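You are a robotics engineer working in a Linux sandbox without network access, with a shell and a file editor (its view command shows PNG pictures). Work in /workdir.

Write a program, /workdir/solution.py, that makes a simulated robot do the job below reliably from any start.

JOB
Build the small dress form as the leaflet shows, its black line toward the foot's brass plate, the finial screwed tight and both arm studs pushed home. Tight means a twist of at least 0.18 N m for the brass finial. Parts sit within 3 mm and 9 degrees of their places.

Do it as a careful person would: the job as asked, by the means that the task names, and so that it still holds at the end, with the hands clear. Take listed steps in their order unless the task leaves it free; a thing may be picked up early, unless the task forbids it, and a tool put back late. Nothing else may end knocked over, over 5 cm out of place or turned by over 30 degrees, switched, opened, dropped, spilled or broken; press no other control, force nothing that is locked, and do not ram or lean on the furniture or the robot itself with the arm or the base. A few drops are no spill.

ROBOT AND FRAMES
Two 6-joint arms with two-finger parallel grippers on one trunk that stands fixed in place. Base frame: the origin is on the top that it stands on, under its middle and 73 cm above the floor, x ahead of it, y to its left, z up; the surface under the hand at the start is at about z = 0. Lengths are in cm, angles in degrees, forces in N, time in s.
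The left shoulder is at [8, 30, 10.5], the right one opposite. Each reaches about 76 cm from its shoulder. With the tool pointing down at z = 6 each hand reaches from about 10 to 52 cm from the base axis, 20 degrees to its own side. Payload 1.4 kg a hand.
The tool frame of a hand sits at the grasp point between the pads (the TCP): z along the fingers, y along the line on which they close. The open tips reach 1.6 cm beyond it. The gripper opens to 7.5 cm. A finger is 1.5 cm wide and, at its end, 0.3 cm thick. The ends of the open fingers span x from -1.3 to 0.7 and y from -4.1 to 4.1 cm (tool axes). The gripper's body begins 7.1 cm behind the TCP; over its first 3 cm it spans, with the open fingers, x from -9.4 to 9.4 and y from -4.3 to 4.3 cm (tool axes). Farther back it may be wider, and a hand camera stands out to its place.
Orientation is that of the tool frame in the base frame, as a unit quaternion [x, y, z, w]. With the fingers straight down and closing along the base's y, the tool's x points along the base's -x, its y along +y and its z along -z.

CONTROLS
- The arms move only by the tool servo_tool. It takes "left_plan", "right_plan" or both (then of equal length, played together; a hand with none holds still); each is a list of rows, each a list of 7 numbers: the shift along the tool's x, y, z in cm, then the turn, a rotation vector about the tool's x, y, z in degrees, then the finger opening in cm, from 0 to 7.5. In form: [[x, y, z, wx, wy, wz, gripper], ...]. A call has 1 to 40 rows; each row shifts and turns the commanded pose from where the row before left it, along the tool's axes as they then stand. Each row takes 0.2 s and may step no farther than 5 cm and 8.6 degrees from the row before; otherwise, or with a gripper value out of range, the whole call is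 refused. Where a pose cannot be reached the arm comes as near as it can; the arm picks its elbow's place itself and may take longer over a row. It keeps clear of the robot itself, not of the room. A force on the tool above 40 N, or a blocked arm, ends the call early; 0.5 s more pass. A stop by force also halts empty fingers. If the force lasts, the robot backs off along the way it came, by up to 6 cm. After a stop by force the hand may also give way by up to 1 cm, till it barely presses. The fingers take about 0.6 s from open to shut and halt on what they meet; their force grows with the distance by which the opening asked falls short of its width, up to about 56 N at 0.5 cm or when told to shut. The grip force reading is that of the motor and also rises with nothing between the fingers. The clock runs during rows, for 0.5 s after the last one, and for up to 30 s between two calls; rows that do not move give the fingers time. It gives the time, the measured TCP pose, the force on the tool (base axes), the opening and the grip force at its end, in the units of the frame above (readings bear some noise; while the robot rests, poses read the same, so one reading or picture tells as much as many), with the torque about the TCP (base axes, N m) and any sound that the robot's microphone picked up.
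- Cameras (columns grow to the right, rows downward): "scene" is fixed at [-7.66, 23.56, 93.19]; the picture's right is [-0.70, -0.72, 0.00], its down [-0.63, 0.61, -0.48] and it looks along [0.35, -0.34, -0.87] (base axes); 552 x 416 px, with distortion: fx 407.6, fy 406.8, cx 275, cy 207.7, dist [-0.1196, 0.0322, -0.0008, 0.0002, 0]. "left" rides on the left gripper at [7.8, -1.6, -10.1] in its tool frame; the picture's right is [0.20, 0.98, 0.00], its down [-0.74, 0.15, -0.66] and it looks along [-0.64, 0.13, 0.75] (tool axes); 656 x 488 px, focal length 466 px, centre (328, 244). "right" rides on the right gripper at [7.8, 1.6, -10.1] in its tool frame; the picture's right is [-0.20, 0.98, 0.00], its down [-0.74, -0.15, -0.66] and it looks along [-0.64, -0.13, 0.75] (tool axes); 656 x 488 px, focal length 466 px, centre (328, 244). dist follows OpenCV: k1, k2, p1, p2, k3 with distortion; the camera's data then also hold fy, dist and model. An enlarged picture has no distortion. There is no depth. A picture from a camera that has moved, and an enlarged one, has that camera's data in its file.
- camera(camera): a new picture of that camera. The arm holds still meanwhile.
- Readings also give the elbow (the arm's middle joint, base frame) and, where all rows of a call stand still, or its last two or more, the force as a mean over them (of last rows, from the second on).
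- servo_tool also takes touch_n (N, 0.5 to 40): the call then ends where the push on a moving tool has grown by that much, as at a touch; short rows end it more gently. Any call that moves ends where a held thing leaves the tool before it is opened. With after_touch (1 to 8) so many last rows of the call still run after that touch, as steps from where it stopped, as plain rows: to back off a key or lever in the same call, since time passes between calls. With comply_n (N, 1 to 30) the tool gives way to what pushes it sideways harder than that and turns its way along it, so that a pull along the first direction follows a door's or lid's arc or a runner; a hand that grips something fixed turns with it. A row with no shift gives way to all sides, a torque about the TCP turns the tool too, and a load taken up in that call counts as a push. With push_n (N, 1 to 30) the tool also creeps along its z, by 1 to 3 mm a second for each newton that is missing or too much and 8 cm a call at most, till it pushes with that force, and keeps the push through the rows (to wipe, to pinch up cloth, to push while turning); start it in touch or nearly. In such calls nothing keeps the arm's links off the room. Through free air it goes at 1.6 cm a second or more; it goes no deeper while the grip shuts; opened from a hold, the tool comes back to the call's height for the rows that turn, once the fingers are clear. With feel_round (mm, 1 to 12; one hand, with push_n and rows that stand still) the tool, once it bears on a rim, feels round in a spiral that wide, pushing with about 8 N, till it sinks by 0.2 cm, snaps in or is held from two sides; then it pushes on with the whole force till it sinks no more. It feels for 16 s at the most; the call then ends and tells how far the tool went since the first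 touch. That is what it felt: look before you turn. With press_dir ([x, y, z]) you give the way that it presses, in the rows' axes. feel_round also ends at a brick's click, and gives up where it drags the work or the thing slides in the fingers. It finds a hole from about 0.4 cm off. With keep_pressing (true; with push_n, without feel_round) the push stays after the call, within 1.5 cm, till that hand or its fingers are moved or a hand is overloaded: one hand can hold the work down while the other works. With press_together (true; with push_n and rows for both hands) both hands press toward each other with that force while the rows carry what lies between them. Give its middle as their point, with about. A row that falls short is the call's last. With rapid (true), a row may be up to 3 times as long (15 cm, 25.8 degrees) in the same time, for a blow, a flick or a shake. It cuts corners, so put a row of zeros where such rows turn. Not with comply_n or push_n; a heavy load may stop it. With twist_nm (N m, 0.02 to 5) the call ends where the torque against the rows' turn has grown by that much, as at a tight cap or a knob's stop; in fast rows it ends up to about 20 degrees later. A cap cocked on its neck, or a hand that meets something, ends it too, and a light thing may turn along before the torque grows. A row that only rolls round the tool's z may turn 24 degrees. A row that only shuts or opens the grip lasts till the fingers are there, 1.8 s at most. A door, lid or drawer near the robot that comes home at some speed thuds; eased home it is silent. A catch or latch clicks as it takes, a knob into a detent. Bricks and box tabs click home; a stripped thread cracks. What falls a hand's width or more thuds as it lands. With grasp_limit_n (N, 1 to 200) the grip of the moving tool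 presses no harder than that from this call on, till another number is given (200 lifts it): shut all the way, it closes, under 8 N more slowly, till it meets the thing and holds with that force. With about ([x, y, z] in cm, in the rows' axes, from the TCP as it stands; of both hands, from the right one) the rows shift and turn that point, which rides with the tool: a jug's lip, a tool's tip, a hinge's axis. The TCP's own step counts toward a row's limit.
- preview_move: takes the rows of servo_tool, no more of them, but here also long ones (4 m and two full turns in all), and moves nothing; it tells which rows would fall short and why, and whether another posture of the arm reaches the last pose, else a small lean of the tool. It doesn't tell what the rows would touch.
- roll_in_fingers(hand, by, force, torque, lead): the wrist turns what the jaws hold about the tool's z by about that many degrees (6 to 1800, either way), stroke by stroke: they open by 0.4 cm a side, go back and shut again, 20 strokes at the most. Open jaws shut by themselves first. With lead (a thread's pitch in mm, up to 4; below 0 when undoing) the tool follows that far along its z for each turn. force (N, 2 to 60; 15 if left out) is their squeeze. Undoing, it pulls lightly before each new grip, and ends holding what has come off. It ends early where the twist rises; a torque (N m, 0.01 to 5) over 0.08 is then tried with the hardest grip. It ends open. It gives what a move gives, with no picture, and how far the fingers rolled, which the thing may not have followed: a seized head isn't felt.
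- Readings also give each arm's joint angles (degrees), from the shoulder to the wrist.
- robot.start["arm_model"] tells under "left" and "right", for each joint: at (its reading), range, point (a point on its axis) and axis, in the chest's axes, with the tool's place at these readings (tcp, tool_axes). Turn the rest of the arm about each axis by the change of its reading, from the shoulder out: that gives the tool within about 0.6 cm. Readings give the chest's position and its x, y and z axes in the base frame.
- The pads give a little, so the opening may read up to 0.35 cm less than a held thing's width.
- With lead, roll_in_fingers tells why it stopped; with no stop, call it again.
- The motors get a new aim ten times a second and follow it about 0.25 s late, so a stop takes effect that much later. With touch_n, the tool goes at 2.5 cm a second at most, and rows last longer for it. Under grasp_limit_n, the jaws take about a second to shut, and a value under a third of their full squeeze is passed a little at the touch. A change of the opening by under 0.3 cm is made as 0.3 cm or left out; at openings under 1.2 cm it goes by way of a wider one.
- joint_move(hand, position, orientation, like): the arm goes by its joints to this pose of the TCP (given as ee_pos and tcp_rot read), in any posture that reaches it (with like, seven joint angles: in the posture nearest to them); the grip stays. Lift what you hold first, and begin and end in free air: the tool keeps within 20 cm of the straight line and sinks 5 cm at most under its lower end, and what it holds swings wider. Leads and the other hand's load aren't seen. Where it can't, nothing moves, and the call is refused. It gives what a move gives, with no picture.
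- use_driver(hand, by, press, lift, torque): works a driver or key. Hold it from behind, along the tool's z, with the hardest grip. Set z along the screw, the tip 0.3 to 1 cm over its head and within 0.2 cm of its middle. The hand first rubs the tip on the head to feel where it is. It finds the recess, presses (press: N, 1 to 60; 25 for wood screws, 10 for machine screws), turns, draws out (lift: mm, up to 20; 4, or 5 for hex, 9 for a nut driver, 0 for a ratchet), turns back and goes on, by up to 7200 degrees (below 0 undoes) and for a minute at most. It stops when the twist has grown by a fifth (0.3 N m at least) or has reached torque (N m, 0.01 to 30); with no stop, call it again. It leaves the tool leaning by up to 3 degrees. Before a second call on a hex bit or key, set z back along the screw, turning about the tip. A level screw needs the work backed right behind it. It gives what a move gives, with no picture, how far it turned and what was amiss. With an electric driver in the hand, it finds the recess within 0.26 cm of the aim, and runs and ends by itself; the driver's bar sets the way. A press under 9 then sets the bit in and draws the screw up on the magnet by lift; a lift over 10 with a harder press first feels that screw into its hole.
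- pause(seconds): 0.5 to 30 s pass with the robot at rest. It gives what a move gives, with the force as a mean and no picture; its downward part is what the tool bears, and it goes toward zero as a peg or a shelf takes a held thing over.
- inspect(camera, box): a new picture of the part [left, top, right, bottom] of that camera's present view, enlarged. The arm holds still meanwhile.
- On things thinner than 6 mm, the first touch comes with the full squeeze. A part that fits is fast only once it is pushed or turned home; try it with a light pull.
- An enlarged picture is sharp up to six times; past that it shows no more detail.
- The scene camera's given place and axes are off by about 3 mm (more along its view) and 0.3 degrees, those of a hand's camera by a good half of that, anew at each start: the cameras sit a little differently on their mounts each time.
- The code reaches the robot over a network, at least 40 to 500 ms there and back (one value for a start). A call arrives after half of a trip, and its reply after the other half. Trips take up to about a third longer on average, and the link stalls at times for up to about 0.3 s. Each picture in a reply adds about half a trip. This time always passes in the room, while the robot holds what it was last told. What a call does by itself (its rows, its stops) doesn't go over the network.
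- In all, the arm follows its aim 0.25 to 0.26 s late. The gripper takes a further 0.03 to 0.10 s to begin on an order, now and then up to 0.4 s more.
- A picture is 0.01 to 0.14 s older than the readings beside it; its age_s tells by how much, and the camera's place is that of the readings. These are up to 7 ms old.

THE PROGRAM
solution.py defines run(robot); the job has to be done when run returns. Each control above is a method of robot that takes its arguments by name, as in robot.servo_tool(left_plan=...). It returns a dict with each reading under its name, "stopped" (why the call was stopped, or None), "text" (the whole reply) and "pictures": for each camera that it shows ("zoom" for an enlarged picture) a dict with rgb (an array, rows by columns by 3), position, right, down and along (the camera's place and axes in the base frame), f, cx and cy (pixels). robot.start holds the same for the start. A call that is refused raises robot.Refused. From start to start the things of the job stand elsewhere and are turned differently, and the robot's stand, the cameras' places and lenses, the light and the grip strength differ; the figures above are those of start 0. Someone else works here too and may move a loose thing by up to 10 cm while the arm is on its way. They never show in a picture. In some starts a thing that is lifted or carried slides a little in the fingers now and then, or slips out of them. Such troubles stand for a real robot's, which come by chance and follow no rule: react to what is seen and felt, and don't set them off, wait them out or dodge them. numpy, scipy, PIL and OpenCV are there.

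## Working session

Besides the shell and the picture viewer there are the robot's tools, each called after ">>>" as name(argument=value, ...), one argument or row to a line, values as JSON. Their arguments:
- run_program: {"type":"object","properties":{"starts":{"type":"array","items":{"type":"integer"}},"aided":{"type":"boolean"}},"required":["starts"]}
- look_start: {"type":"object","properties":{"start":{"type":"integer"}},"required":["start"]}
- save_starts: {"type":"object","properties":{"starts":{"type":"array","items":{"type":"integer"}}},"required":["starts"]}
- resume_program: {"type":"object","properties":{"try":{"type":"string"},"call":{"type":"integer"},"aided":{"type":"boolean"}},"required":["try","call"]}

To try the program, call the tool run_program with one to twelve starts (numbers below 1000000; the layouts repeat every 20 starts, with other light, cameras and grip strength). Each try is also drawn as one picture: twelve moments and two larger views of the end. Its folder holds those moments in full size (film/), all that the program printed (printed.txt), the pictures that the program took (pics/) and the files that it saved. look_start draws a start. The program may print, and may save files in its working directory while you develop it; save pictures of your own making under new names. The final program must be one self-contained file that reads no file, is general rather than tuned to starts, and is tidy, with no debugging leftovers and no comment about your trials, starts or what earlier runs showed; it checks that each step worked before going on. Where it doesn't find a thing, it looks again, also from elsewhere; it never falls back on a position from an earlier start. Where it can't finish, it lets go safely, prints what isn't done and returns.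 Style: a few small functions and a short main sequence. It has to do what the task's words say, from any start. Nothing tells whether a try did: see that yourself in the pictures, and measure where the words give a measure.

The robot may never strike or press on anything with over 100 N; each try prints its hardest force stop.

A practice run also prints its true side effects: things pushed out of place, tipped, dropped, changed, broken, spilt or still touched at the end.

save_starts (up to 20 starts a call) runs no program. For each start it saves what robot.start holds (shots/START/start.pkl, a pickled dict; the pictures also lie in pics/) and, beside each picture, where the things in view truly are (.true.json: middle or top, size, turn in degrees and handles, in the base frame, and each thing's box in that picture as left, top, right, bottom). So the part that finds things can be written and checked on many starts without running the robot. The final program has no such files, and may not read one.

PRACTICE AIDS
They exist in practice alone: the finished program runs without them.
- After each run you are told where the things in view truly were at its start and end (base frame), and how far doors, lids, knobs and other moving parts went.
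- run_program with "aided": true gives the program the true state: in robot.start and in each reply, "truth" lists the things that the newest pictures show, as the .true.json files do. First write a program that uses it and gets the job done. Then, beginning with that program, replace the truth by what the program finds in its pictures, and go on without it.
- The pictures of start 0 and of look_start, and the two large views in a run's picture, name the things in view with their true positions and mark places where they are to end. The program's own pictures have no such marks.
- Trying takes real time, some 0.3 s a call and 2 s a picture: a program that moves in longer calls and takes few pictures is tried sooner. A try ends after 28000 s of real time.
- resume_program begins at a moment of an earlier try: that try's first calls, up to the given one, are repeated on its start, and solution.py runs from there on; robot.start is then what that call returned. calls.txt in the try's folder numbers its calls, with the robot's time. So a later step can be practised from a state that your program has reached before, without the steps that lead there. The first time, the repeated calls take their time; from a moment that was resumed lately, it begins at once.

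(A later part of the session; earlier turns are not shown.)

```bash
cd /workdir && cat src/hand.py src/world.py
```

```text
# ---------------------------------------------------------------- taking and setting down

WEIGHTS = {"foot": 11.5, "column": 3.0, "holder": 1.5, "hip": 0.8, "finial": 0.8}
NEAR = (0.8, 0.8, 0.2, 0.6, 0.6, 4)
IN_HAND = (0.5, 0.5, 0.3, 1.5, 1.5, 1.5)
SWINGS = np.arange(-30, 31, 6)
Grip = namedtuple("Grip", "arm grasp opening cost")


class Lost(Trouble):
    """A thing is not where it was believed to be."""

    def __init__(self, name):
        super().__init__(f"the {name} is not where it was")
        self.name = name


def backed(tool, distance=6.0):
    return tool @ up(-distance)


def nearby(view, place, turns=(0,), depths=(0, -0.8, 0.8)):
    """Guesses round a pose: nearer, farther and turned."""
    ray = (place[:3, 3] - view.eye) / np.linalg.norm(place[:3, 3] - view.eye)
    return [nudge(place, place[:3, 3], np.r_[depth * ray * [1, 1, 0], 0, 0, by]) for depth in depths for by in turns]


def locate(arm, name, spread=NEAR):
    """Measure a thing's place with the hand's camera, together with what it sits on or carries."""
    view, group = arm.look(), company(arm.places, name)
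    name = next(iter(group))
    before, rigid = arm.places[name], {name: np.eye(4)} if name == "foot" else group
    turns = (0,) if name in ROUND and pitch_of(before) < 45 else (0, -8, 8, -16, 16, -24, -32)[:7 if name == "foot" else 3]
    found = fit([view], joined(rigid), nearby(view, before, turns), 2, spread, rigid)
    dev_fit(view, name, found, joined(rigid), rigid)  #dev
    dev_log("locate", NF[0], name, found.score, found.seen, found.pose[:3, 3] - before[:3, 3], rotvec(found.pose @ inv(before)), quiet=True)  #dev
    if found.seen > 0.1 or not arm.held:
        if found.score + 0.1 * (name in DIM_EDGED) < 0.45:
            raise Lost(name)
        put(arm.places, group, pose(found.pose[:3, 3], rot(2, rotvec(found.pose @ inv(before))[2]) @ before[:3, :3]))
    return view


def swing(by):
    """A turn about the line between the pads."""
    return up(1.2) @ pose(rotation=rot(1, by)) @ up(-1.2)


def look_at_load(arm):
    """A view of the load. It can swing between the pads, which is believed if that fits the view clearly better."""
    if arm.width < 0.5:
        raise Lost(arm.held)
    view, holds = arm.look(), swing(SWINGS) @ arm.hold
    scores = np.array([fit([view], MESHES[arm.held], [load], 1, IN_HAND, (arm.held,)).score for load in arm.tool @ holds])
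    best = np.argmax(scores - 0.08 * (SWINGS != 0) - np.abs(SWINGS) / 400)
    if SWINGS[best]: dev_log("swung", arm.held, SWINGS[best], scores, quiet=True)  #dev
    if scores[best] > 0.5:
        arm.hold = holds[best]
    return view


def check_hold(arm):
    """Measure how the load sits in the fingers."""
    view = look_at_load(arm)
    tool = arm.tool_at(view.q)
    found = fit([view], MESHES[arm.held], nearby(view, tool @ arm.hold, depths=(0, -0.4, 0.4)), 1, IN_HAND, (arm.held,))
    dev_fit(view, arm.held, found)  #dev
    dev_log("hold", NF[0], arm.held, found.score, found.seen, arm.width, found.pose[:3, 3] - (tool @ arm.hold)[:3, 3], rotvec(found.pose @ inv(tool @ arm.hold)), quiet=True)  #dev
    if found.score > 0.4:
        arm.hold = inv(tool) @ found.pose


def look_down_at(arm, name, tool):
    """Locate a thing from higher up than a flat grip would see it."""
    heading, point = np.degrees(np.arctan2(tool[1, 2], tool[0, 2])), arm.places[name][:3, 3] + [0, 0, 2]
    tools = np.array([backed(tool_pose(point, heading + by, tilt), distance)
                      for tilt in (40, 30, 20) for distance in (8, 11, 14) for by in (0, 15, -15)])
    for tool in tools[arm.fits(tools, room=1.5)][:1]:
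        arm.travel(tool)
        locate(arm, name)


def close_on(grip, name):
    arm = grip.arm
    rest(arm.other)
    arm.jaws(grip.opening)
    if name == "column":
        look_down_at(arm, name, arm.places[name] @ grip.grasp)
    arm.travel(backed(arm.places[name] @ grip.grasp))
    locate(arm, name)
    tool = arm.places[name] @ grip.grasp
    arm.settle(backed(tool, 3), backed(tool, 1.5), 0.35)
    if name in STUDS:
        locate(arm, name)
        tool = arm.places[name] @ grip.grasp
    arm.settle(backed(tool, 1.5), tool, 0.18)
    dev_log("at", (inv(tool) @ arm.tool)[:3, 3], rotvec(inv(tool) @ arm.tool), arm.bias, quiet=True)  #dev
    shut_on(arm, name)
    arm.hold[1, 3] = inv(grip.grasp)[1, 3]


def shut_on(arm, name):
    """Shut gently first, so that a thing that is not caught squarely is not flung away."""
    arm.jaws(0, 6)
    arm.jaws(0)
    dev_log("shut", name, arm.width, quiet=True)  #dev
    arm.load = company(arm.places, name) if name == "holder" else {name: np.eye(4)}
    arm.held, arm.hold, arm.weight = name, inv(arm.tool) @ arm.places[name], WEIGHTS.get(name, 0.3)
    arm.force[2] = -arm.weight
    for member in arm.load:
        del arm.places[member]


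def pin_holder(arm, keep_off):
    """Press the holder to the table with shut fingertips, if that can be done clear of the other hand's poses."""
    x, y, heading, tilt = RANDOM.uniform((-4, -5, 0, -25), (4, 5, 360, 48), (4000, 4)).T
    tools = arm.places["holder"] @ backed(tool_pose(np.c_[x, y, np.full(len(x), 0.8)], heading, tilt), 1.6)
    costs = strain(arm, up(np.array([1, 5])) @ tools[:, None], 0, ()) + np.abs(tilt) / 50
    good = np.flatnonzero(costs < np.inf)
    for tool in keep_off:
        apart = arm.apart(arm.joints(tools[good])[0], arm.other.joints(tool)[0], 0)
        costs[good] += np.where(apart > 2, 6 / apart.clip(1, 8), np.inf)
    dev_log("pin", costs.min(), (costs < np.inf).sum(), quiet=True)  #dev
    if costs.min() < np.inf:
        tool = tools[costs.argmin()]
        arm.jaws(0)
        arm.travel(up(5) @ tool)
        arm.go((up(1) @ tool, 0, 4))
        arm.trim()
        arm.go((tool, 0, 3), (tool, (0, 0, -8), 6))
        return arm


def unpin(arm):
    if arm.force[2] < 0:
        arm.go((arm.aim, 0, 5), (up(5) @ arm.aim, 0, 5))
        rest(arm)


def pull(arm, name, attempt):
    """Rock a part outward while the other hand watches the holder, or after two attempts pins it.

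    If the holder comes along, it is pushed back. Returns how far the part has come out."""
    def seat():
        with suppress(Lost):
            locate(eye, "holder", IN_HAND)
        return arm.places["holder"] @ RACKED[name]

    part, axis = arm.tool @ arm.hold, arm.places["holder"][:3, :3] @ RACKED[name][:3, 2].round()
    pivot = part[:3, 3] + axis
    level = nudge(arm.aim, pivot, np.r_[0, 0, 0, np.degrees(np.cross(part[:3, 2], axis))])
    way = [level, pose(4 * axis) @ level, pose(4 * axis + [0, 0, 6]) @ level]
    watch = "holder", pivot, lambda sights: 4 * np.abs(sights @ axis), way
    eye = attempt > 1 and pin_holder(arm.other, way[:2]) or vantage([arm.other], *watch) or arm
    rocks = (2, 3, 4.5)[attempt % 3] * np.array([(1, 0), (0, 1), (-1, 0), (0, -1), (0, 0)]) @ part[:3, :2].T
    first = seat()
    for stage in range(4):
        arm.go(*[(nudge(level, pivot, np.r_[0.25 * (5 * stage + k) * axis, rock]), (0, 0, -1), 3)
                 for k, rock in enumerate(rocks, 1)])
        moved = (seat() - first)[:3, 3] @ axis
        drawn = (arm.tool @ arm.hold - part)[:3, 3] @ axis - moved
        dev_log("drawn", name, eye.hand, drawn, "moved", moved, quiet=True)  #dev
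        if drawn > 2.8:
            break
        if moved > 0.8 and drawn < 1.4:
            arm.go((pose(drawn * axis) @ level, 0, 8))
            break
    unpin(arm.other)
    put(arm.places, company(arm.places, "holder"), settled("holder", arm.places["holder"]))
    return drawn


def draw_out(grip, name):
    """Ease a part out of the light holder. A grip too far in pinches the holder as well; one too far out slips off."""
    arm, racked = grip.arm, company(grip.arm.places, name)[name]
    out, drawn, empty = 0.3, 0.0, 0
    for attempt in range(9):
        if not arm.held:
            close_on(grip._replace(grasp=up(out) @ grip.grasp), name)
        if arm.width > 0.5:
            out, drawn = out + 0.15, drawn + pull(arm, name, attempt - empty)
        else:
            out, drawn, empty = out - 0.2, 0.0, empty + 1
        if empty == 3:
            raise Lost(name)
        if drawn > 2.4:
            return
        if drawn < 0.8:
            let_go(arm, grip.opening, arm.places["holder"] @ racked)
            arm.go((backed(arm.aim), 0, 5))
            drawn = 0.0
    raise Trouble(f"the {name} does not come out of the holder")


def take(grip, name):
    arm = grip.arm
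    if name in RACKED and "holder" in company(arm.places, name):
        draw_out(grip, name)
    else:
        close_on(grip, name)
    if arm.width < 0.5:
        let_go(arm, grip.opening, arm.tool @ arm.hold)
        raise Lost(name)
    arm.go((up(1) @ arm.aim, 0, 4), (up(3.5 if name == "column" else 6) @ arm.aim, 0, 5))
    check_hold(arm)


def let_go(arm, opening, place):
    arm.go((arm.aim, (0, 0, -arm.weight), 2))
    arm.jaws(opening)
    put(arm.places, arm.load, place)
    arm.force[2] += arm.weight
    arm.held, arm.weight = None, 0.0


def unrolled(name, grasp):
    """The grasp for setting down: a stud's is turned about its axis until the fingers open level."""
    roll = np.degrees(np.arctan(grasp[0, 1] / grasp[1, 1])) if name in STUDS and abs(grasp[2, 1]) < 0.7 else 0
    return pose(rotation=rot(2, roll)) @ grasp


def set_down(grip, place):
    arm, name = grip.arm, grip.arm.held
    arm.hold = inv(unrolled(name, inv(arm.hold)))
    tool = place @ inv(arm.hold)
    rest(arm.other)
    arm.travel(up(6) @ tool)
    arm.go((up(1.5) @ tool, 0, 4))
    arm.trim()
    arm.go((tool, 0, 4), (up(-0.1) @ tool, (0, 0, -arm.weight - 1), 3))
    let_go(arm, arm.width + 0.7, settled(name, arm.tool @ arm.hold))
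    arm.jaws(grip.opening)
    arm.go((backed(tool), 0, 5))
    locate(arm, name)


def outlook(arm, name, point, awkward, keep_off=(), cut_off=(), count=12000):
    """The cost and posture of the best place for a hand's camera to see a point on a thing.

    awkward rates the directions of sight; keep_off holds tool poses that the other arm is going to take,
    cut_off postures to which there is no way."""
    azimuth, dip, roll, distance = RANDOM.uniform((0, 10, 0, 20), (360, 68, 360, 52), (count, 4)).T
    sights = rot(2, azimuth) @ rot(1, 90 + dip)
    cameras = pose(point - sights[:, :, 2] * distance[:, None], sights @ rot(2, roll) @ rot(0, -14))
    q, reach = arm.joints(cameras @ inv(arm.mount))
    cost = awkward(sights[:, :, 2]) + np.abs(dip - 32) / 20 + distance / 12 + np.abs(q - arm.posture).max(1) / 200
    for posture in cut_off:
        cost[np.abs(q - posture)[:, :3].max(1) < 25] = np.inf
    good = np.flatnonzero((reach > 8) & (cost < 10))
    good = good[arm.room(q[good], 7.5, alone=True) > 3]
    for tool in keep_off:
        good = good[arm.apart(q[good], arm.other.joints(tool)[0], 7.5) > 7]
    for k in good[np.argsort(cost[good])]:
        if not behind_things(arm.places, cameras[k, :3, 3], point[None], company(arm.places, name))[0]:
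            return cost[k], q[k]
    return np.inf, None


def vantage(arms, *wish):
    """Take the hand with the best outlook there; returns its arm, or None if neither has one."""
    cut_off = []
    for count in (25000, 100000, 100000, 100000):
        options = [(*outlook(arm, *wish, cut_off=cut_off, count=count), arm) for arm in arms]
        cost, q, arm = min(options, key=lambda option: option[0])
        dev_log("NO vantage" if q is None else "vantage", arm.hand, wish[0], cost, q, quiet=True)  #dev
        if q is None:
            continue
        if arm.other in arms:
            rest(arm.other)
        with suppress(OutOfReach):
            arm.travel(arm.tool_at(q))
            arm.jaws(7.5)
            return arm
        cut_off.append(q)


def watching(worker, mouth, tools):
    """The wish to see a mouth on the form across the line of sight of the hand that works there in these poses."""
    point = apply(mouth, [0, 0, 1])[0]
    along = unit(point - (tools[0] @ worker.mount)[:3, 3])
    return "foot", point, lambda sights: 3 * np.abs(sights @ along) + 6 * (sights @ mouth[:3, 2]).clip(0), tools


def find_line(cell, name):
    """Look at a slice's long side until it is clear where its black line is; returns whether it is."""
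    for _ in range(4):
        place = cell.places[name]
        arm = vantage(cell.arms, name, place[:3, 3] + [0, 0, 1], lambda sights: 14 * (1 - np.abs(sights @ place[:3, 1]))**2)
        if not arm:
            break
        view = locate(arm, name)
        place = cell.places[name]
        turned = place @ pose([0, 2 * BLOCKS[name][0][1], 0], rot(2, 180))
        front_shows = apply(inv(place), view.eye)[0, 1] < 0
        vote = line_vote(view, name, place) if front_shows else -line_vote(view, name, turned)
        dev_log("line", name, front_shows, vote, OPT[-1:] and OPT[-1][0][0], quiet=vote > 0)  #dev
        if vote > 0:
            return True
        if vote < 0:
            cell.places[name] = turned
    return False


def triangulate(views, places, point, least=0.36, through=(), reach=1.6):
    """How some things have moved together, from several views, each trusted across its line of sight to a point."""
    mesh, guess = joined({name: pose(-point) @ place for name, place in places.items()}), pose(point)
    stiffness, pull = np.diag(1 / np.square(IN_HAND)), np.zeros(6)
    for whole in views:
        view = copy(whole)
        view.blocked = lambda eye, points, skip: whole.blocked(eye, points, skip) | (cdist(points, [point])[:, 0] > 8)
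        found = fit([view], mesh, nearby(view, guess, depths=(0, -0.7, 0.7)), reach, IN_HAND, (*places, *through))
        step = np.r_[found.pose[:3, 3] - point, rotvec(found.pose)]
        dev_fit(view, next(iter(places)), found, mesh, (*places, *through))  #dev
        dev_log("  tri", NF[0], next(iter(places)), found.score, found.seen, step, quiet=True)  #dev
        if found.score > least:
            along = np.outer(*[unit(point - view.eye)] * 2)
            trust = block_diag((np.eye(3) - along) / 0.05**2 + along / 0.5**2, (np.eye(3) - along) / 2**2 + along / 0.6**2)
            stiffness, pull = stiffness + trust, pull + trust @ step
    if not pull.any():
        raise Lost(next(iter(places)))
    return nudge(np.eye(4), point, np.linalg.solve(stiffness, pull))


def stack(places):
    """The column with what is on it, or the bare foot."""
    return {name: places[name] for name in list(company(places, "foot"))[1:] or ["foot"]}


def tie(view, places):
    """Correct a view's camera by where it shows things whose places are trusted."""
    point = next(iter(places.values()))[:3, 3]
    for reach, least in ((3, 0.3), (0.8, 0.42)):
        moved = triangulate([view], places, point, least, reach=reach)
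        view.camera = pose(point - apply(moved, point)[0]) @ view.camera


def both_views(arm):
    """Views through both hands' cameras, tied together by the load, whose hold is measured anew."""
    own, other = look_at_load(arm), arm.other.look()
    load = arm.tool @ arm.hold
    load = triangulate([own], {arm.held: load}, load[:3, 3]) @ load
    arm.hold = inv(arm.tool) @ load
    with suppress(Lost):
        tie(other, {arm.held: load})
        return own, other
    return own,


def line_up(arm, mouth, *earlier):
    """Where a mouth on the form really is."""
    return triangulate(both_views(arm) + earlier, stack(arm.places), mouth[:3, 3], 0.32) @ mouth


# ---------------------------------------------------------------- the work cell

MAST = np.array([(-0.3 * max(z - 8, 0), 0, z, 5.5 if z < 9 else 3) for z in range(2, 66, 3)])
TABLE_CELLS = np.array([(x, y, 1.0) for x in range(2, 69, 6) for y in range(-66, 67, 6)
                        if 7 < np.hypot(x - 6, abs(y) - 30) < 64 and np.hypot(x, y) > 6])


class Cell:
    """The robot's arms, its scene camera and where the things are believed to be."""

    def __init__(self, robot):
        self.robot, self.places = robot, {}
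        self.top, self.holder_place, self.fallen, self.twists = None, None, set(), []
        self.left, self.right = self.arms = [Arm(robot, hand, self.places) for hand in ("left", "right")]
        self.left.other, self.right.other = self.right, self.left
        self.scene = View(robot.camera(camera="scene")["pictures"]["scene"], self.blocked)

    def blocked(self, eye, points, skip):
        hidden = near_sight_lines(eye, points, MAST[:, :3], MAST[:, 3]).any(0)
        return hidden | self.left.hides(eye, points) | self.right.hides(eye, points) | behind_things(
            self.places, eye, points, skip)

    def overview(self, points, zoom=5):
        """One large scene picture, put together from enlarged tiles round the points at one exposure."""
        wide = View(self.robot.camera(camera="scene")["pictures"]["scene"], self.blocked)
        size, view = np.array(wide.rgb.shape[1::-1]), copy(wide)
        view.f, view.centre, view.bend = zoom * view.f, 0.56 * zoom * size, (0, 0)
        view.rgb = np.zeros((*(2 * view.centre[::-1]).astype(int), 3), np.uint8)
        around = (points[:, None] + [(x, y, z) for x in (-6, 6) for y in (-6, 6) for z in (-1, 3)]).reshape(-1, 3)
        for tile in np.unique(wide.project(around[wide.frames(around)]) // (size / zoom), axis=0):
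            corners = np.clip([tile * size / zoom - 9, (tile + 1) * size / zoom + 9], 0, size).astype(int)
            part = View(self.robot.inspect(camera="scene", box=corners.ravel().tolist())["pictures"]["zoom"])
            pixels = RANDOM.uniform(0.1, 0.9, (2000, 2)) * size
            before = sample(wide.rgb, wide.project(part.on_level(pixels, 0)))
            gain = np.median((before + 1.0) / (sample(part.rgb, pixels) + 1.0), 0)
            ratio = view.f / part.f
            cv2.warpAffine((part.rgb * gain).clip(0, 255).astype(np.uint8),
                           np.c_[ratio * np.eye(2), view.centre - ratio * part.centre],
                           view.rgb.shape[1::-1], view.rgb, borderMode=cv2.BORDER_TRANSPARENT)
        return view


def rise(arm):
    """Straight up from the start pose with narrow fingers, as tall things may stand close by."""
    arm.opening, start, azimuth = 1.0, arm.aim, arm.posture[0]
    pivot, tilts, legs = apply(start, [0.6, 0, -8])[0], np.arange(0, 60, 0.5), []
    for height in range(2, 21, 2):
        swings = rot(2, azimuth) @ rot(1, -tilts) @ rot(2, -azimuth)
        tools = pose(pivot + [0, 0, height], swings) @ pose(-pivot) @ start
        legs.append((tools[np.argmax(arm.joints(tools)[1] > 2)], 0, 1))
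    arm.go(*legs)


def stand_aside(arm, eye, points):
    """Take a high posture that hides few of the points from the eye."""
    outward = 1 if arm.hand == "left" else -1
    postures = np.array([(outward * yaw, *bends, 0, 0) for yaw in range(0, 136, 15)
                         for bends in ((-72, 150, 5), (-45, 105, 15), (-20, 110, 60), (20, 70, 70), (45, 75, 0))], float)
    postures = postures[arm.room(postures) > 3]
    hidden = [arm.hides(eye, points, q).sum() + np.abs(q - arm.posture).max() / 100 for q in postures]
    if hidden:
        arm.travel(arm.tool_at(postures[np.argmin(hidden)]))


def rest(arm):
    """Fold an arm back, out of the other one's way."""
    outward = 1 if arm.hand == "left" else -1
    postures = np.array([(outward * yaw, -50, 120, 10, 0, 0) for yaw in (25, 45, 5, 70, -10, 100, 125)], float)
    posture = postures[np.argmax(arm.room(postures, alone=True) > 4)]
    if np.abs(posture - arm.posture).max() > 5:
        arm.travel(arm.tool_at(posture))
```

```bash
cd /workdir && cat src/plan.py; grep -n "finial" src/shapes.py; ls runs/052_start*/ | head -60
```

```text
# ---------------------------------------------------------------- choosing grips and spots

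GRIP_HEIGHTS = {"foot": 3.4, "stem": 2.6, "finial": 2.4, "hip": 2.2, "bust": 2.1, "rib": 2.2, "hem plate": 1.72,
                "neck plate": 1.72}
PIN = 1.6
# A stud as it lies: the origin under its head, x along its pin and z up.
LYING = pose([0, 0, PIN], np.array([[0, 0, -1], [0, -1, 0], [-1, 0, 0]]))


def grasp_of(name, heading, tilt, lean=0, behind=0.0, height=None):
    """A tool pose in a thing's frame, with the pads across its middle or some way behind that."""
    height = height or GRIP_HEIGHTS.get(name, 1.9) + (BLOCKS[name][0][3] + 1) * abs(np.sin(np.radians(lean)))
    back = rot(2, heading)[:, 0] * (behind + np.sin(np.radians(tilt)))
    return tool_pose([0, BLOCKS[name][0][1], height] - back, heading, tilt, lean)


def stud_grasp(heading, tilt):
    """A grasp of a lying stud's head with the fingers kept behind its underside."""
    tool = tool_pose([0, 0, 0], heading, tilt)
    outline = apply(tool, np.vstack([np.linspace((0.63, 0, 1.5), (0.74, 0, -1.35)),
                                     np.linspace((-0.45, 0, 1.5), (-2.72, 0, -1.35))]))
    height = -apply(tool, [0.1, 0, 1.5])[0, 2] - 0.1 - 0.6 * np.cos(np.radians(tilt))
    ahead = outline[outline[:, 2] + height < 1.3, 0].max()
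    return LYING @ pose([-ahead - 0.3, 0, height]) @ tool


def stud_grips(arm, heading, tilt, cost):
    """A grasp of a stud, rolled more or less about its axis."""
    return [Grip(arm, pose(rotation=rot(2, roll)) @ stud_grasp(heading, tilt), 4.5, cost + abs(roll) / 100)
            for roll in range(-45, 46, 15)]


def headings_of(name):
    return range(0, 360, 30 if name in ROUND else 180 if name in SLICES else 90)


def symmetries(name):
    step = 360 if name in (*LINED, *STUDS) else 15 if name in ROUND else 180
    return pose(rotation=rot(2, np.arange(0, 360, step)))


def opening_for(name):
    return 6.0 if name == "foot" else min(2 * BLOCKS[name][0][3] + 2.5, 7.5)


def table_grips(cell, name):
    if toppled(name, cell.places[name]):
        frame = inv(resting(name, (0, 0, 0), 0, pitch_for(name, cell.places[name])))
        return [Grip(arm, frame @ grasp_of(name, heading, tilt, height=height), opening_for(name) + 0.5, 1 + heading % 180 / 90)
                for arm in cell.arms for heading in (0, 90, 180, 270)
                for tilt, height in ((0, 1.9), (20, 1.8), (35, 1.7), (46, 1.65), (-25, 1.8))]
    if name in STUDS:
        slants = (0, 56), (0, 45), (0, 30), (180, -15), (180, 0)
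        by_its_ends = [backed(LYING @ tool_pose([0.2, 0, 0], heading, tilt), 0.9) for heading in (90, -90) for tilt in (0, 20, 40)]
        return [grip for arm in cell.arms for slant in slants for grip in stud_grips(arm, *slant, 1)] + [
            Grip(arm, grasp, 4.5, 2.5) for arm in cell.arms for grasp in by_its_ends]
    if name == "holder":
        return [Grip(arm, pose([0, y, 0]) @ grasp_of(name, heading, tilt, height=height), opening, 1 + abs(tilt) / 100)
                for y, height, opening, headings in ((3, 2.9, 5.5, (0, 90, 180, 270)), (-3.8, 4.2, 4.2, (90, 270)))
                for arm in cell.arms for heading in headings for tilt in (0, 20, 40, -25)]
    slants = [(tilt, 0) for tilt in (0, 20, 40, 47, -25)]
    if name in (*LINED, "finial"):
        slants += [(tilt, lean) for tilt in (0, 35) for lean in (-8, 8)]
    return [Grip(arm, grasp_of(name, heading, tilt, lean), opening_for(name), 1 + abs(tilt) / 100 + abs(lean) / 6)
            for arm in cell.arms for heading in headings_of(name) for tilt, lean in slants]


def strain(arm, tools, opening, skip, least=0.3):
    """How awkward each row of tool poses is; infinite where one is out of reach or meets something."""
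    q, reach = arm.joints(tools)
    reach, room = reach.min(1), np.zeros(len(tools))
    good = reach > 4
    if good.any():
        room[good] = arm.room(q[good].reshape(-1, 6), opening, skip, low=True, alone=True).reshape(good.sum(), -1).min(1)
    return np.where(room > least, (1 - reach / 15).clip(0) + (1 - reach / 90) / 10 + (1 - room / 1.5).clip(0), np.inf)


def moving_with(name):
    return (name, *STUDS) if name == "holder" else (name,)


def grip_cost(grip, name, places, skip=()):
    tools = places @ grip.grasp
    stages = np.stack([tools, backed(tools, 3), backed(tools), up(6) @ tools], 1)
    tips = apply(tools, [(0, -grip.opening / 2, 1.5), (0, grip.opening / 2, 1.5)])[..., 2].min(-1)
    return np.where(tips > 0, grip.cost, np.inf) + strain(grip.arm, stages, grip.opening, skip or moving_with(name))


def putting_cost(grip, name, places):
    return grip_cost(grip._replace(grasp=unrolled(name, grip.grasp)), name, places)


def taking_costs(cell, name, places):
    return np.min([grip_cost(grip, name, places) for grip in table_grips(cell, name)], 0)


def taking_cost(cell, name):
    return taking_costs(cell, name, cell.places[name][None])[0]


def on_top(cell, points, margin=3):
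    """Whether points lie well inside the part of the table that the things themselves stood on."""
    return np.array([cv2.pointPolygonTest(cell.top, tuple(point[:2]), True) > margin for point in points])


def free_spots(cell, name, pitch, count=250):
    spots = np.c_[RANDOM.uniform((12, -50), (50, 50), (4000, 2)), np.zeros(4000)]
    spots = spots[on_top(cell, spots, 9 if name in (*STUDS, "holder") else 3)]
    girth = np.hypot(*MESHES[name].edges[:, 0, :2].T).max()
    spots = spots[free_space(cell.places, spots, moving_with(name)) > max(girth, 2.5) + 1.5][:count]
    return resting(name, spots, RANDOM.uniform(0, 360, len(spots)), pitch)


def next_move(cell, name, spots, ends):
    """The grip and spot that begin the easiest way over the table to a spot with a low end cost.

    The first spot is where the thing stands; None means that it had best stay there."""
    grips = table_grips(cell, name)
    costs = np.array([np.r_[grip_cost(grip, name, spots[:1]), putting_cost(grip, name, spots[1:])] for grip in grips]) / 2
    remaining = ends
    for _ in range(4):
        onward = (costs + remaining)[:, 1:]
        remaining = np.minimum(ends, (costs + onward.min(1, keepdims=True)).min(0))
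    if np.isinf(remaining[0]):
        raise OutOfReach(f"no way to take the {name}")
    best = (costs[:, 0] + onward.min(1)).argmin()
    dev_log("move", name, grips[best].arm.hand, grips[best].cost, remaining[0], ends[0], spots[1 + onward[best].argmin()][:2, 3], quiet=True)  #dev
    return (grips[best], spots[1 + onward[best].argmin()]) if remaining[0] < ends[0] else None


def best_drag(cell, name):
    """The easiest way to slide a thing to where it can be taken: its cost, the arm, its pose and the shift."""
    place, (_, _, length, _, _, _, _), top = cell.places[name], BLOCKS[name][0], BLOCKS[name][-1][6]
    shifts = np.array([far * rot(2, way)[:, 0] for far in (5, 9, 13, 18) for way in range(0, 360, 15)])
    path = place[:3, 3] + shifts[:, None] * np.linspace(0, 1, 10)[:, None]
    clear = free_space(cell.places, path, (name,))
    shifts = shifts[(clear.min(1) > min(clear[0, 0] - 0.2, length + 0.5)) & on_top(cell, path[:, -1])]
    best = np.inf, None, None, None
    if len(shifts):
        ends = taking_costs(cell, name, pose(shifts) @ place) + np.linalg.norm(shifts, axis=1) / 40
        heading, tilt = np.mgrid[0:360:15, -30:51:10].reshape(2, -1)
        tools = backed(tool_pose(place[:3, 3] + [0, 0, top - 0.2], heading, tilt), 1.6)
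        for shift, end in zip(shifts[ends.argsort()[:6]], np.sort(ends)):
            for arm in cell.arms:
                stages = np.stack([backed(tools), tools, pose(shift / 2) @ tools, pose(shift) @ backed(tools, 0.1)], 1)
                costs = end + strain(arm, stages, 0, (name,)) + np.abs(tilt) / 60
                best = min(best, (costs.min(), arm, tools[costs.argmin()], shift), key=lambda option: option[0])
    return best


def drag(cell, name):
    """Slide a thing out of an awkward corner with shut fingertips in its hole; returns whether that was done."""
    upright_with_hole = name in LOOSE[:-1] and pitch_of(cell.places[name]) < 45
    awkward = taking_cost(cell, name) if upright_with_hole else 0
    cost, arm, tool, shift = best_drag(cell, name) if awkward > 2.6 else (np.inf,) * 4
    if not cost < awkward + 0.5:
        return False
    dev_log("drag", name, arm.hand, awkward, cost, shift, quiet=True)  #dev
    before = cell.places[name]
    rest(arm.other)
    arm.jaws(0)
    arm.travel(backed(tool))
    locate(arm, name)
    tool = pose((cell.places[name] - before)[:3, 3]) @ tool
    arm.settle(backed(tool, 3), up(0.7) @ tool, 0.18)
    arm.go((tool, 0, 3), (tool, (0, 0, -3), 3), (pose(shift) @ tool, (0, 0, -3), 24))
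    cell.places[name] = pose((arm.tool - tool)[:3, 3] * [1, 1, 0]) @ cell.places[name]
    arm.go((up(1) @ arm.aim, 0, 5), (up(1) @ backed(arm.aim, 5), 0, 5))
    locate(arm, name)
    return True


def bring(cell, name, end_cost, targets=()):
    """Hand a thing over the table until its place has a low end cost."""
    for _ in range(7):
        place = cell.places[name]
        spots = np.array([place, *targets, *free_spots(cell, name, pitch_for(name, place))])
        ends = end_cost(spots)
        if ends[0] < ends.min() + 1:
            return
        if not drag(cell, name):
            move = next_move(cell, name, spots, ends)
            if move is None:
                return
            take(move[0], name)
            set_down(*move)
    raise Trouble(f"the {name} does not get to a good place")


def present(cell, name, grips):
    """Move the holder if a part in it cannot be taken where it stands."""
    def costs(spots, skip):
        places = [spots @ RACKED[name] @ by for by in symmetries(name)]
        return np.min([grip_cost(grip, name, at, skip) for grip in grips for at in places], 0)

    def end_cost(spots):
        if costs(spots[:1], (name,))[0] < np.inf:
            return np.zeros(len(spots))
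        return np.r_[np.inf, costs(spots[1:], ("holder", *RACKED)) + gap(spots[0], spots[1:])[0] / 20]

    bring(cell, "holder", end_cost)


def look_over(cell, name):
    """See from close by, across its axis, which way up a fallen thing has come to rest."""
    place = cell.places[name]
    steep = 5 * (1 - abs(place[2, 2]))
    arm = vantage(cell.arms, name, middle_of(name, place),
                  lambda sights: 4 * np.abs(sights @ place[:3, 2]) + steep * (1 + sights[:, 2]))
    if arm:
        view = arm.look()
        fits = [identify(view, cell.places, name, MESHES[name], middle_of(name, place), pitch) for pitch in PITCHES[name]]
        found = max(fits, key=lambda found: found.score)
        dev_fit(view, name, found)  #dev
        dev_log("look over", NF[0], name, np.array([f.score for f in fits]), truly(cell, name) if RAW else "", quiet=True)  #dev
        if found.score < 0.4:
            raise Lost(name)
        cell.places[name] = perch(cell.places, name, middle_of(name, found.pose)) @ settled(name, found.pose)
    return pitch_of(cell.places[name])


def stand_up(cell, name):
    """Turn a fallen thing over, most of a quarter turn at a time; it tips the rest of the way by itself."""
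    for _ in range(5):
        pitch = look_over(cell, name)
        if not toppled(name, cell.places[name]):
            return cell.fallen.discard(name)
        if name in LINED:
            break
        leaning = [spot for by in (68, 78) for spot in free_spots(cell, name, pitch - by, 300)]
        bring(cell, name, lambda spots: np.where(pitch_of(spots) < pitch - 60, pitch_of(spots) / 30, np.inf), leaning)
    raise Trouble(f"the {name} has fallen over and cannot be stood up")
7:ROUND = ("stem", "neck", "neck plate", "finial")
96:         "shoulder": 19.8, "neck": 23.2, "neck plate": 24.9, "finial": 25.7}
115:    "finial": [turned([(0, 1.23), (0.28, 1.23), (0.66, 0.82), (0.69, 0.8), (0.71, 0.8), (0.74, 0.82), (1.27, 1.3),
runs/052_start41/:
calls.txt
ck_03.pkl
ck_drop_bust.pkl
ck_drop_neck.pkl
ck_drop_stem.pkl
ck_took_column.pkl
f001.jpg
f002.jpg
f003.jpg
f004.jpg
f005.jpg
f006.jpg
f007.jpg
f008.jpg
f009.jpg
f010.jpg
f011.jpg
f012.jpg
f013.jpg
f014.jpg
f015.jpg
f016.jpg
f017.jpg
f018.jpg
f019.jpg
f020.jpg
f021.jpg
f022.jpg
f023.jpg
f024.jpg
f025.jpg
f026.jpg
f027.jpg
f028.jpg
f029.jpg
f030.jpg
f031.jpg
f032.jpg
f033.jpg
f034.jpg
f035.jpg
f036.jpg
f037.jpg
f038.jpg
f039.jpg
f040.jpg
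f041.jpg
f042.jpg
f043.jpg
f044.jpg
f045.jpg
f046.jpg
f047.jpg
f048.jpg
f049.jpg
f050.jpg
f051.jpg
f052.jpg
f053.jpg
```

```bash
cd /workdir && sed -n 85,159p src/shapes.py; grep -h "look over\|found again\|TROUBLE\|drop" runs/052_start*/log.txt | grep -i finial | head -40
```

```text
def sideways(heading, out, y, z, droop=0):
    return pose([0, y, 0], rot(2, heading)) @ pose([out, 0, z], rot(1, 90 + droop))


# Where things sit: the stud holes in the shoulder, the parts in the holder and the parts on the foot.
STUD_HOLES = [sideways(heading, 4, 0, 1.28) for heading in (0, 180)]
RACKED = {"column": pose([0, 3, 0.85]), "stud 1": sideways(0, 0.45, -3.8, 4.05, 3),
          "stud 2": sideways(180, 0.45, -3.8, 4.05, 3)}
SEATS = {"column": 1.4, "stem": 3.8, "hem plate": 7.6, "hip": 8.4, "waist": 12.0, "rib": 15.2, "bust": 17.2,
         "shoulder": 19.8, "neck": 23.2, "neck plate": 24.9, "finial": 25.7}
HOLE = turned([(0, 0.4), (0.01, 0.4)])
SHAPES = {
    "foot": [turned([(0, 6.75), (1.1, 6.75), (1.4, 5.9)]), box(0, 0, 1.7, 1.5, 1.4, 3.35, SLOT),
             box(0, -4.0, 2.2, 1.0, 1.4, 1.44)],
    "holder": [box(0, 0, 5.02, 6, 0, 0.74), box(0, 3, 1.7, 1.5, 0.8, 2.8, SLOT), box(0, -3.8, 2, 1, 0.8, 5)],
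    "column": [box(0, 0, 0.7, 0.5, 0, 2), turned([(2, 1.4), (2.4, 1.4)]), box(0, 0, 0.7, 0.5, 2.4, 24),
               turned([(24, 0.3), (25.1, 0.3), (25.3, 0.17)])],
    "stem": [turned([(0, 1.65), (0.58, 1.65), (0.83, 1.4), (1.5, 1.67), (1.9, 1.67), (3, 1.34), (3.27, 1.65),
                     (3.8, 1.65)], BORE)],
    "hem plate": [solid([ring(z, 4.34, 2.86, OVAL) for z in (0, 0.8)], SLOT)],
    "hip": [section(0, 3.6)],
    "waist": [section(3.6, 6.8)],
    "rib": [section(6.8, 8.8)],
    "bust": [section(8.8, 11.4, 4)],
    "shoulder": [section(11.4, 14.8, 4), *(apply(hole, HOLE) for hole in STUD_HOLES)],
    "hole": [HOLE],
    "neck": [turned([(0, 1.45), (1.7, 1.36)], BORE)],
    "neck plate": [turned([(0, 1.73), (0.8, 1.73)], BORE)],
    "finial": [turned([(0, 1.23), (0.28, 1.23), (0.66, 0.82), (0.69, 0.8), (0.71, 0.8), (0.74, 0.82), (1.27, 1.3),
                       (1.33, 1.32), (2.05, 1.32), (2.11, 1.3), (2.3, 1.13), (2.7, 0.34)])],
    "stud": [turned([(1.6, 1.04), (2.4, 1.03), (2.62, 0.98), (2.75, 0.85), (2.8, 0.65)]),
             turned([(0, 0.26), (0.15, 0.35), (1.6, 0.35)])],
}
SHAPES["leaflet"] = [box(0, 15.25, 21, 15.25, -0.3, 0) @ rot(0, 60).T + [0, -9.6, 0.15]]
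SHAPES["stud 1"] = SHAPES["stud 2"] = SHAPES["stud"]
MESHES = {name: Mesh(solids) for name, solids in SHAPES.items()}


def finger_solids(opening):
    levels = ((-7.1, 0.67, -7.3, 2.65), (-4.78, 0.73, -5.17, 2.11), (-1.35, 0.74, -2.72, 0.67),
              (0.27, 0.67, -1.59, 0.43), (1.49, 0.63, -0.45, 0.25))
    rings = [np.repeat([(front, thick, z), (back, min(thick, 0.3), z), (back, 0, z), (front, 0, z)], 12, 0)
             for z, front, back, thick in levels]
    finger = solid(rings)[:, 6::12] + [0, opening / 2, 0]
    return [finger, finger[:, ::-1] * [1, -1, 1]]


def joined(places):
    """One mesh for several things; slices that are stacked make one solid, as their seams do not show."""
    solids = [apply(place, part) for name, place in places.items() for part in SHAPES[name][name in LINED:]]
    body = [apply(places[name], SHAPES[name][0]) for name in LINED if name in places]
    if body:
        solids.append(np.vstack([*(rings[:-3] for rings in body[:-1]), body[-1][:-1], body[0][-1:]]))
    return Mesh(solids)


def near_sight_lines(eye, points, middles, radii):
    """For each ball and point, whether the ball meets the line from the eye to the point."""
    length = np.linalg.norm(points - eye, axis=1)
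    along = (middles - eye) @ (points - eye).T / length
    spare = np.square(radii) - ((middles - eye)**2).sum(1)
    return (along - along.clip(0, length))**2 - along**2 < spare[:, None]


def behind_things(places, eye, points, skip):
    hidden = np.zeros(len(points), bool)
    for name, place in places.items():
        corners = MESHES[name].edges[:, 0]
        middle = apply(place, (corners.min(0) + corners.max(0)) / 2)
        near = near_sight_lines(eye, points, middle, np.linalg.norm(np.ptp(corners, axis=0)) / 2)[0]
        if name not in skip and near.any():
            hidden[near] |= MESHES[name].hides(apply(inv(place), eye)[0], apply(inv(place), points[near]))
    return hidden
CK drop finial 269 456.60
found again finial [ 50.38 -30.26   1.27] 88.00
look over 28 finial [0.   0.51] {'finial': ([50.0, -30.0, 1.4], -8.0, 143)}
TROUBLE 1 298 520.10 no way to take the finial < stand_up bring next_move
look over 29 finial [0.43 0.38] {'finial': ([50.0, -30.0, 1.4], -8.0, 143)}
CK drop finial 600 1197.40
found again finial [ 39.83 -21.44   1.27] 88.00
look over 31 finial [0.   0.68] {'finial': ([40.7, -21.3, 1.3], -33.0, 88)}
look over 38 finial [0.93 0.55] {'finial': ([14.7, 10.7, 1.4], 62.0, 0)}
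CK drop finial 294 509.80
found again finial [ 59.08 -31.83   0.  ] 0.00
look over 26 finial [0.97 0.47] {'finial': ([57.8, -31.0, 1.4], -173.0, 0)}
CK drop finial 445 689.50
found again finial [ 56.91 -16.81   1.27] 88.00
look over 32 finial [0.43 0.74] {'finial': ([55.9, -15.9, 1.3], 71.0, 88)}
look over 39 finial [0.82 0.52] {'finial': ([31.1, 10.3, 1.4], 124.0, 0)}
CK drop finial 434 680.30
found again finial [22.77 -6.73  0.  ] 0.00
look over 38 finial [0.85 0.52] {'finial': ([22.7, -6.2, 1.4], -137.0, 0)}
CK drop finial 329 586.80
TROUBLE 1 458 1076.80 cannot find the finial < recover find_again
TROUBLE 2 578 1563.00 cannot find the finial < keep_track find_again
TROUBLE 3 698 2007.00 cannot find the finial < keep_track find_again
TROUBLE 4 821 2487.00 cannot find the finial < keep_track find_again
TROUBLE 5 944 2977.10 cannot find the finial < keep_track find_again
TROUBLE 6 1067 3399.30 cannot find the finial < keep_track find_again
TROUBLE 7 1185 3825.80 cannot find the finial < keep_track find_again
TROUBLE 8 1308 4279.50 cannot find the finial < keep_track find_again
TROUBLE 9 1434 4783.20 cannot find the finial < keep_track find_again
CK drop finial 343 588.50
found again finial [ 55.75 -35.68   1.27] 88.00
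look over 26 finial [0.   0.37] {'finial': ([55.6, -35.9, 1.4], -25.0, 180)}
TROUBLE 2 376 645.00 the finial is not where it was < stand_up look_over
found again finial [ 55.31 -36.5    1.27] 88.00
look over 27 finial [0.4  0.26] {'finial': ([55.6, -35.9, 1.4], -25.0, 180)}
```

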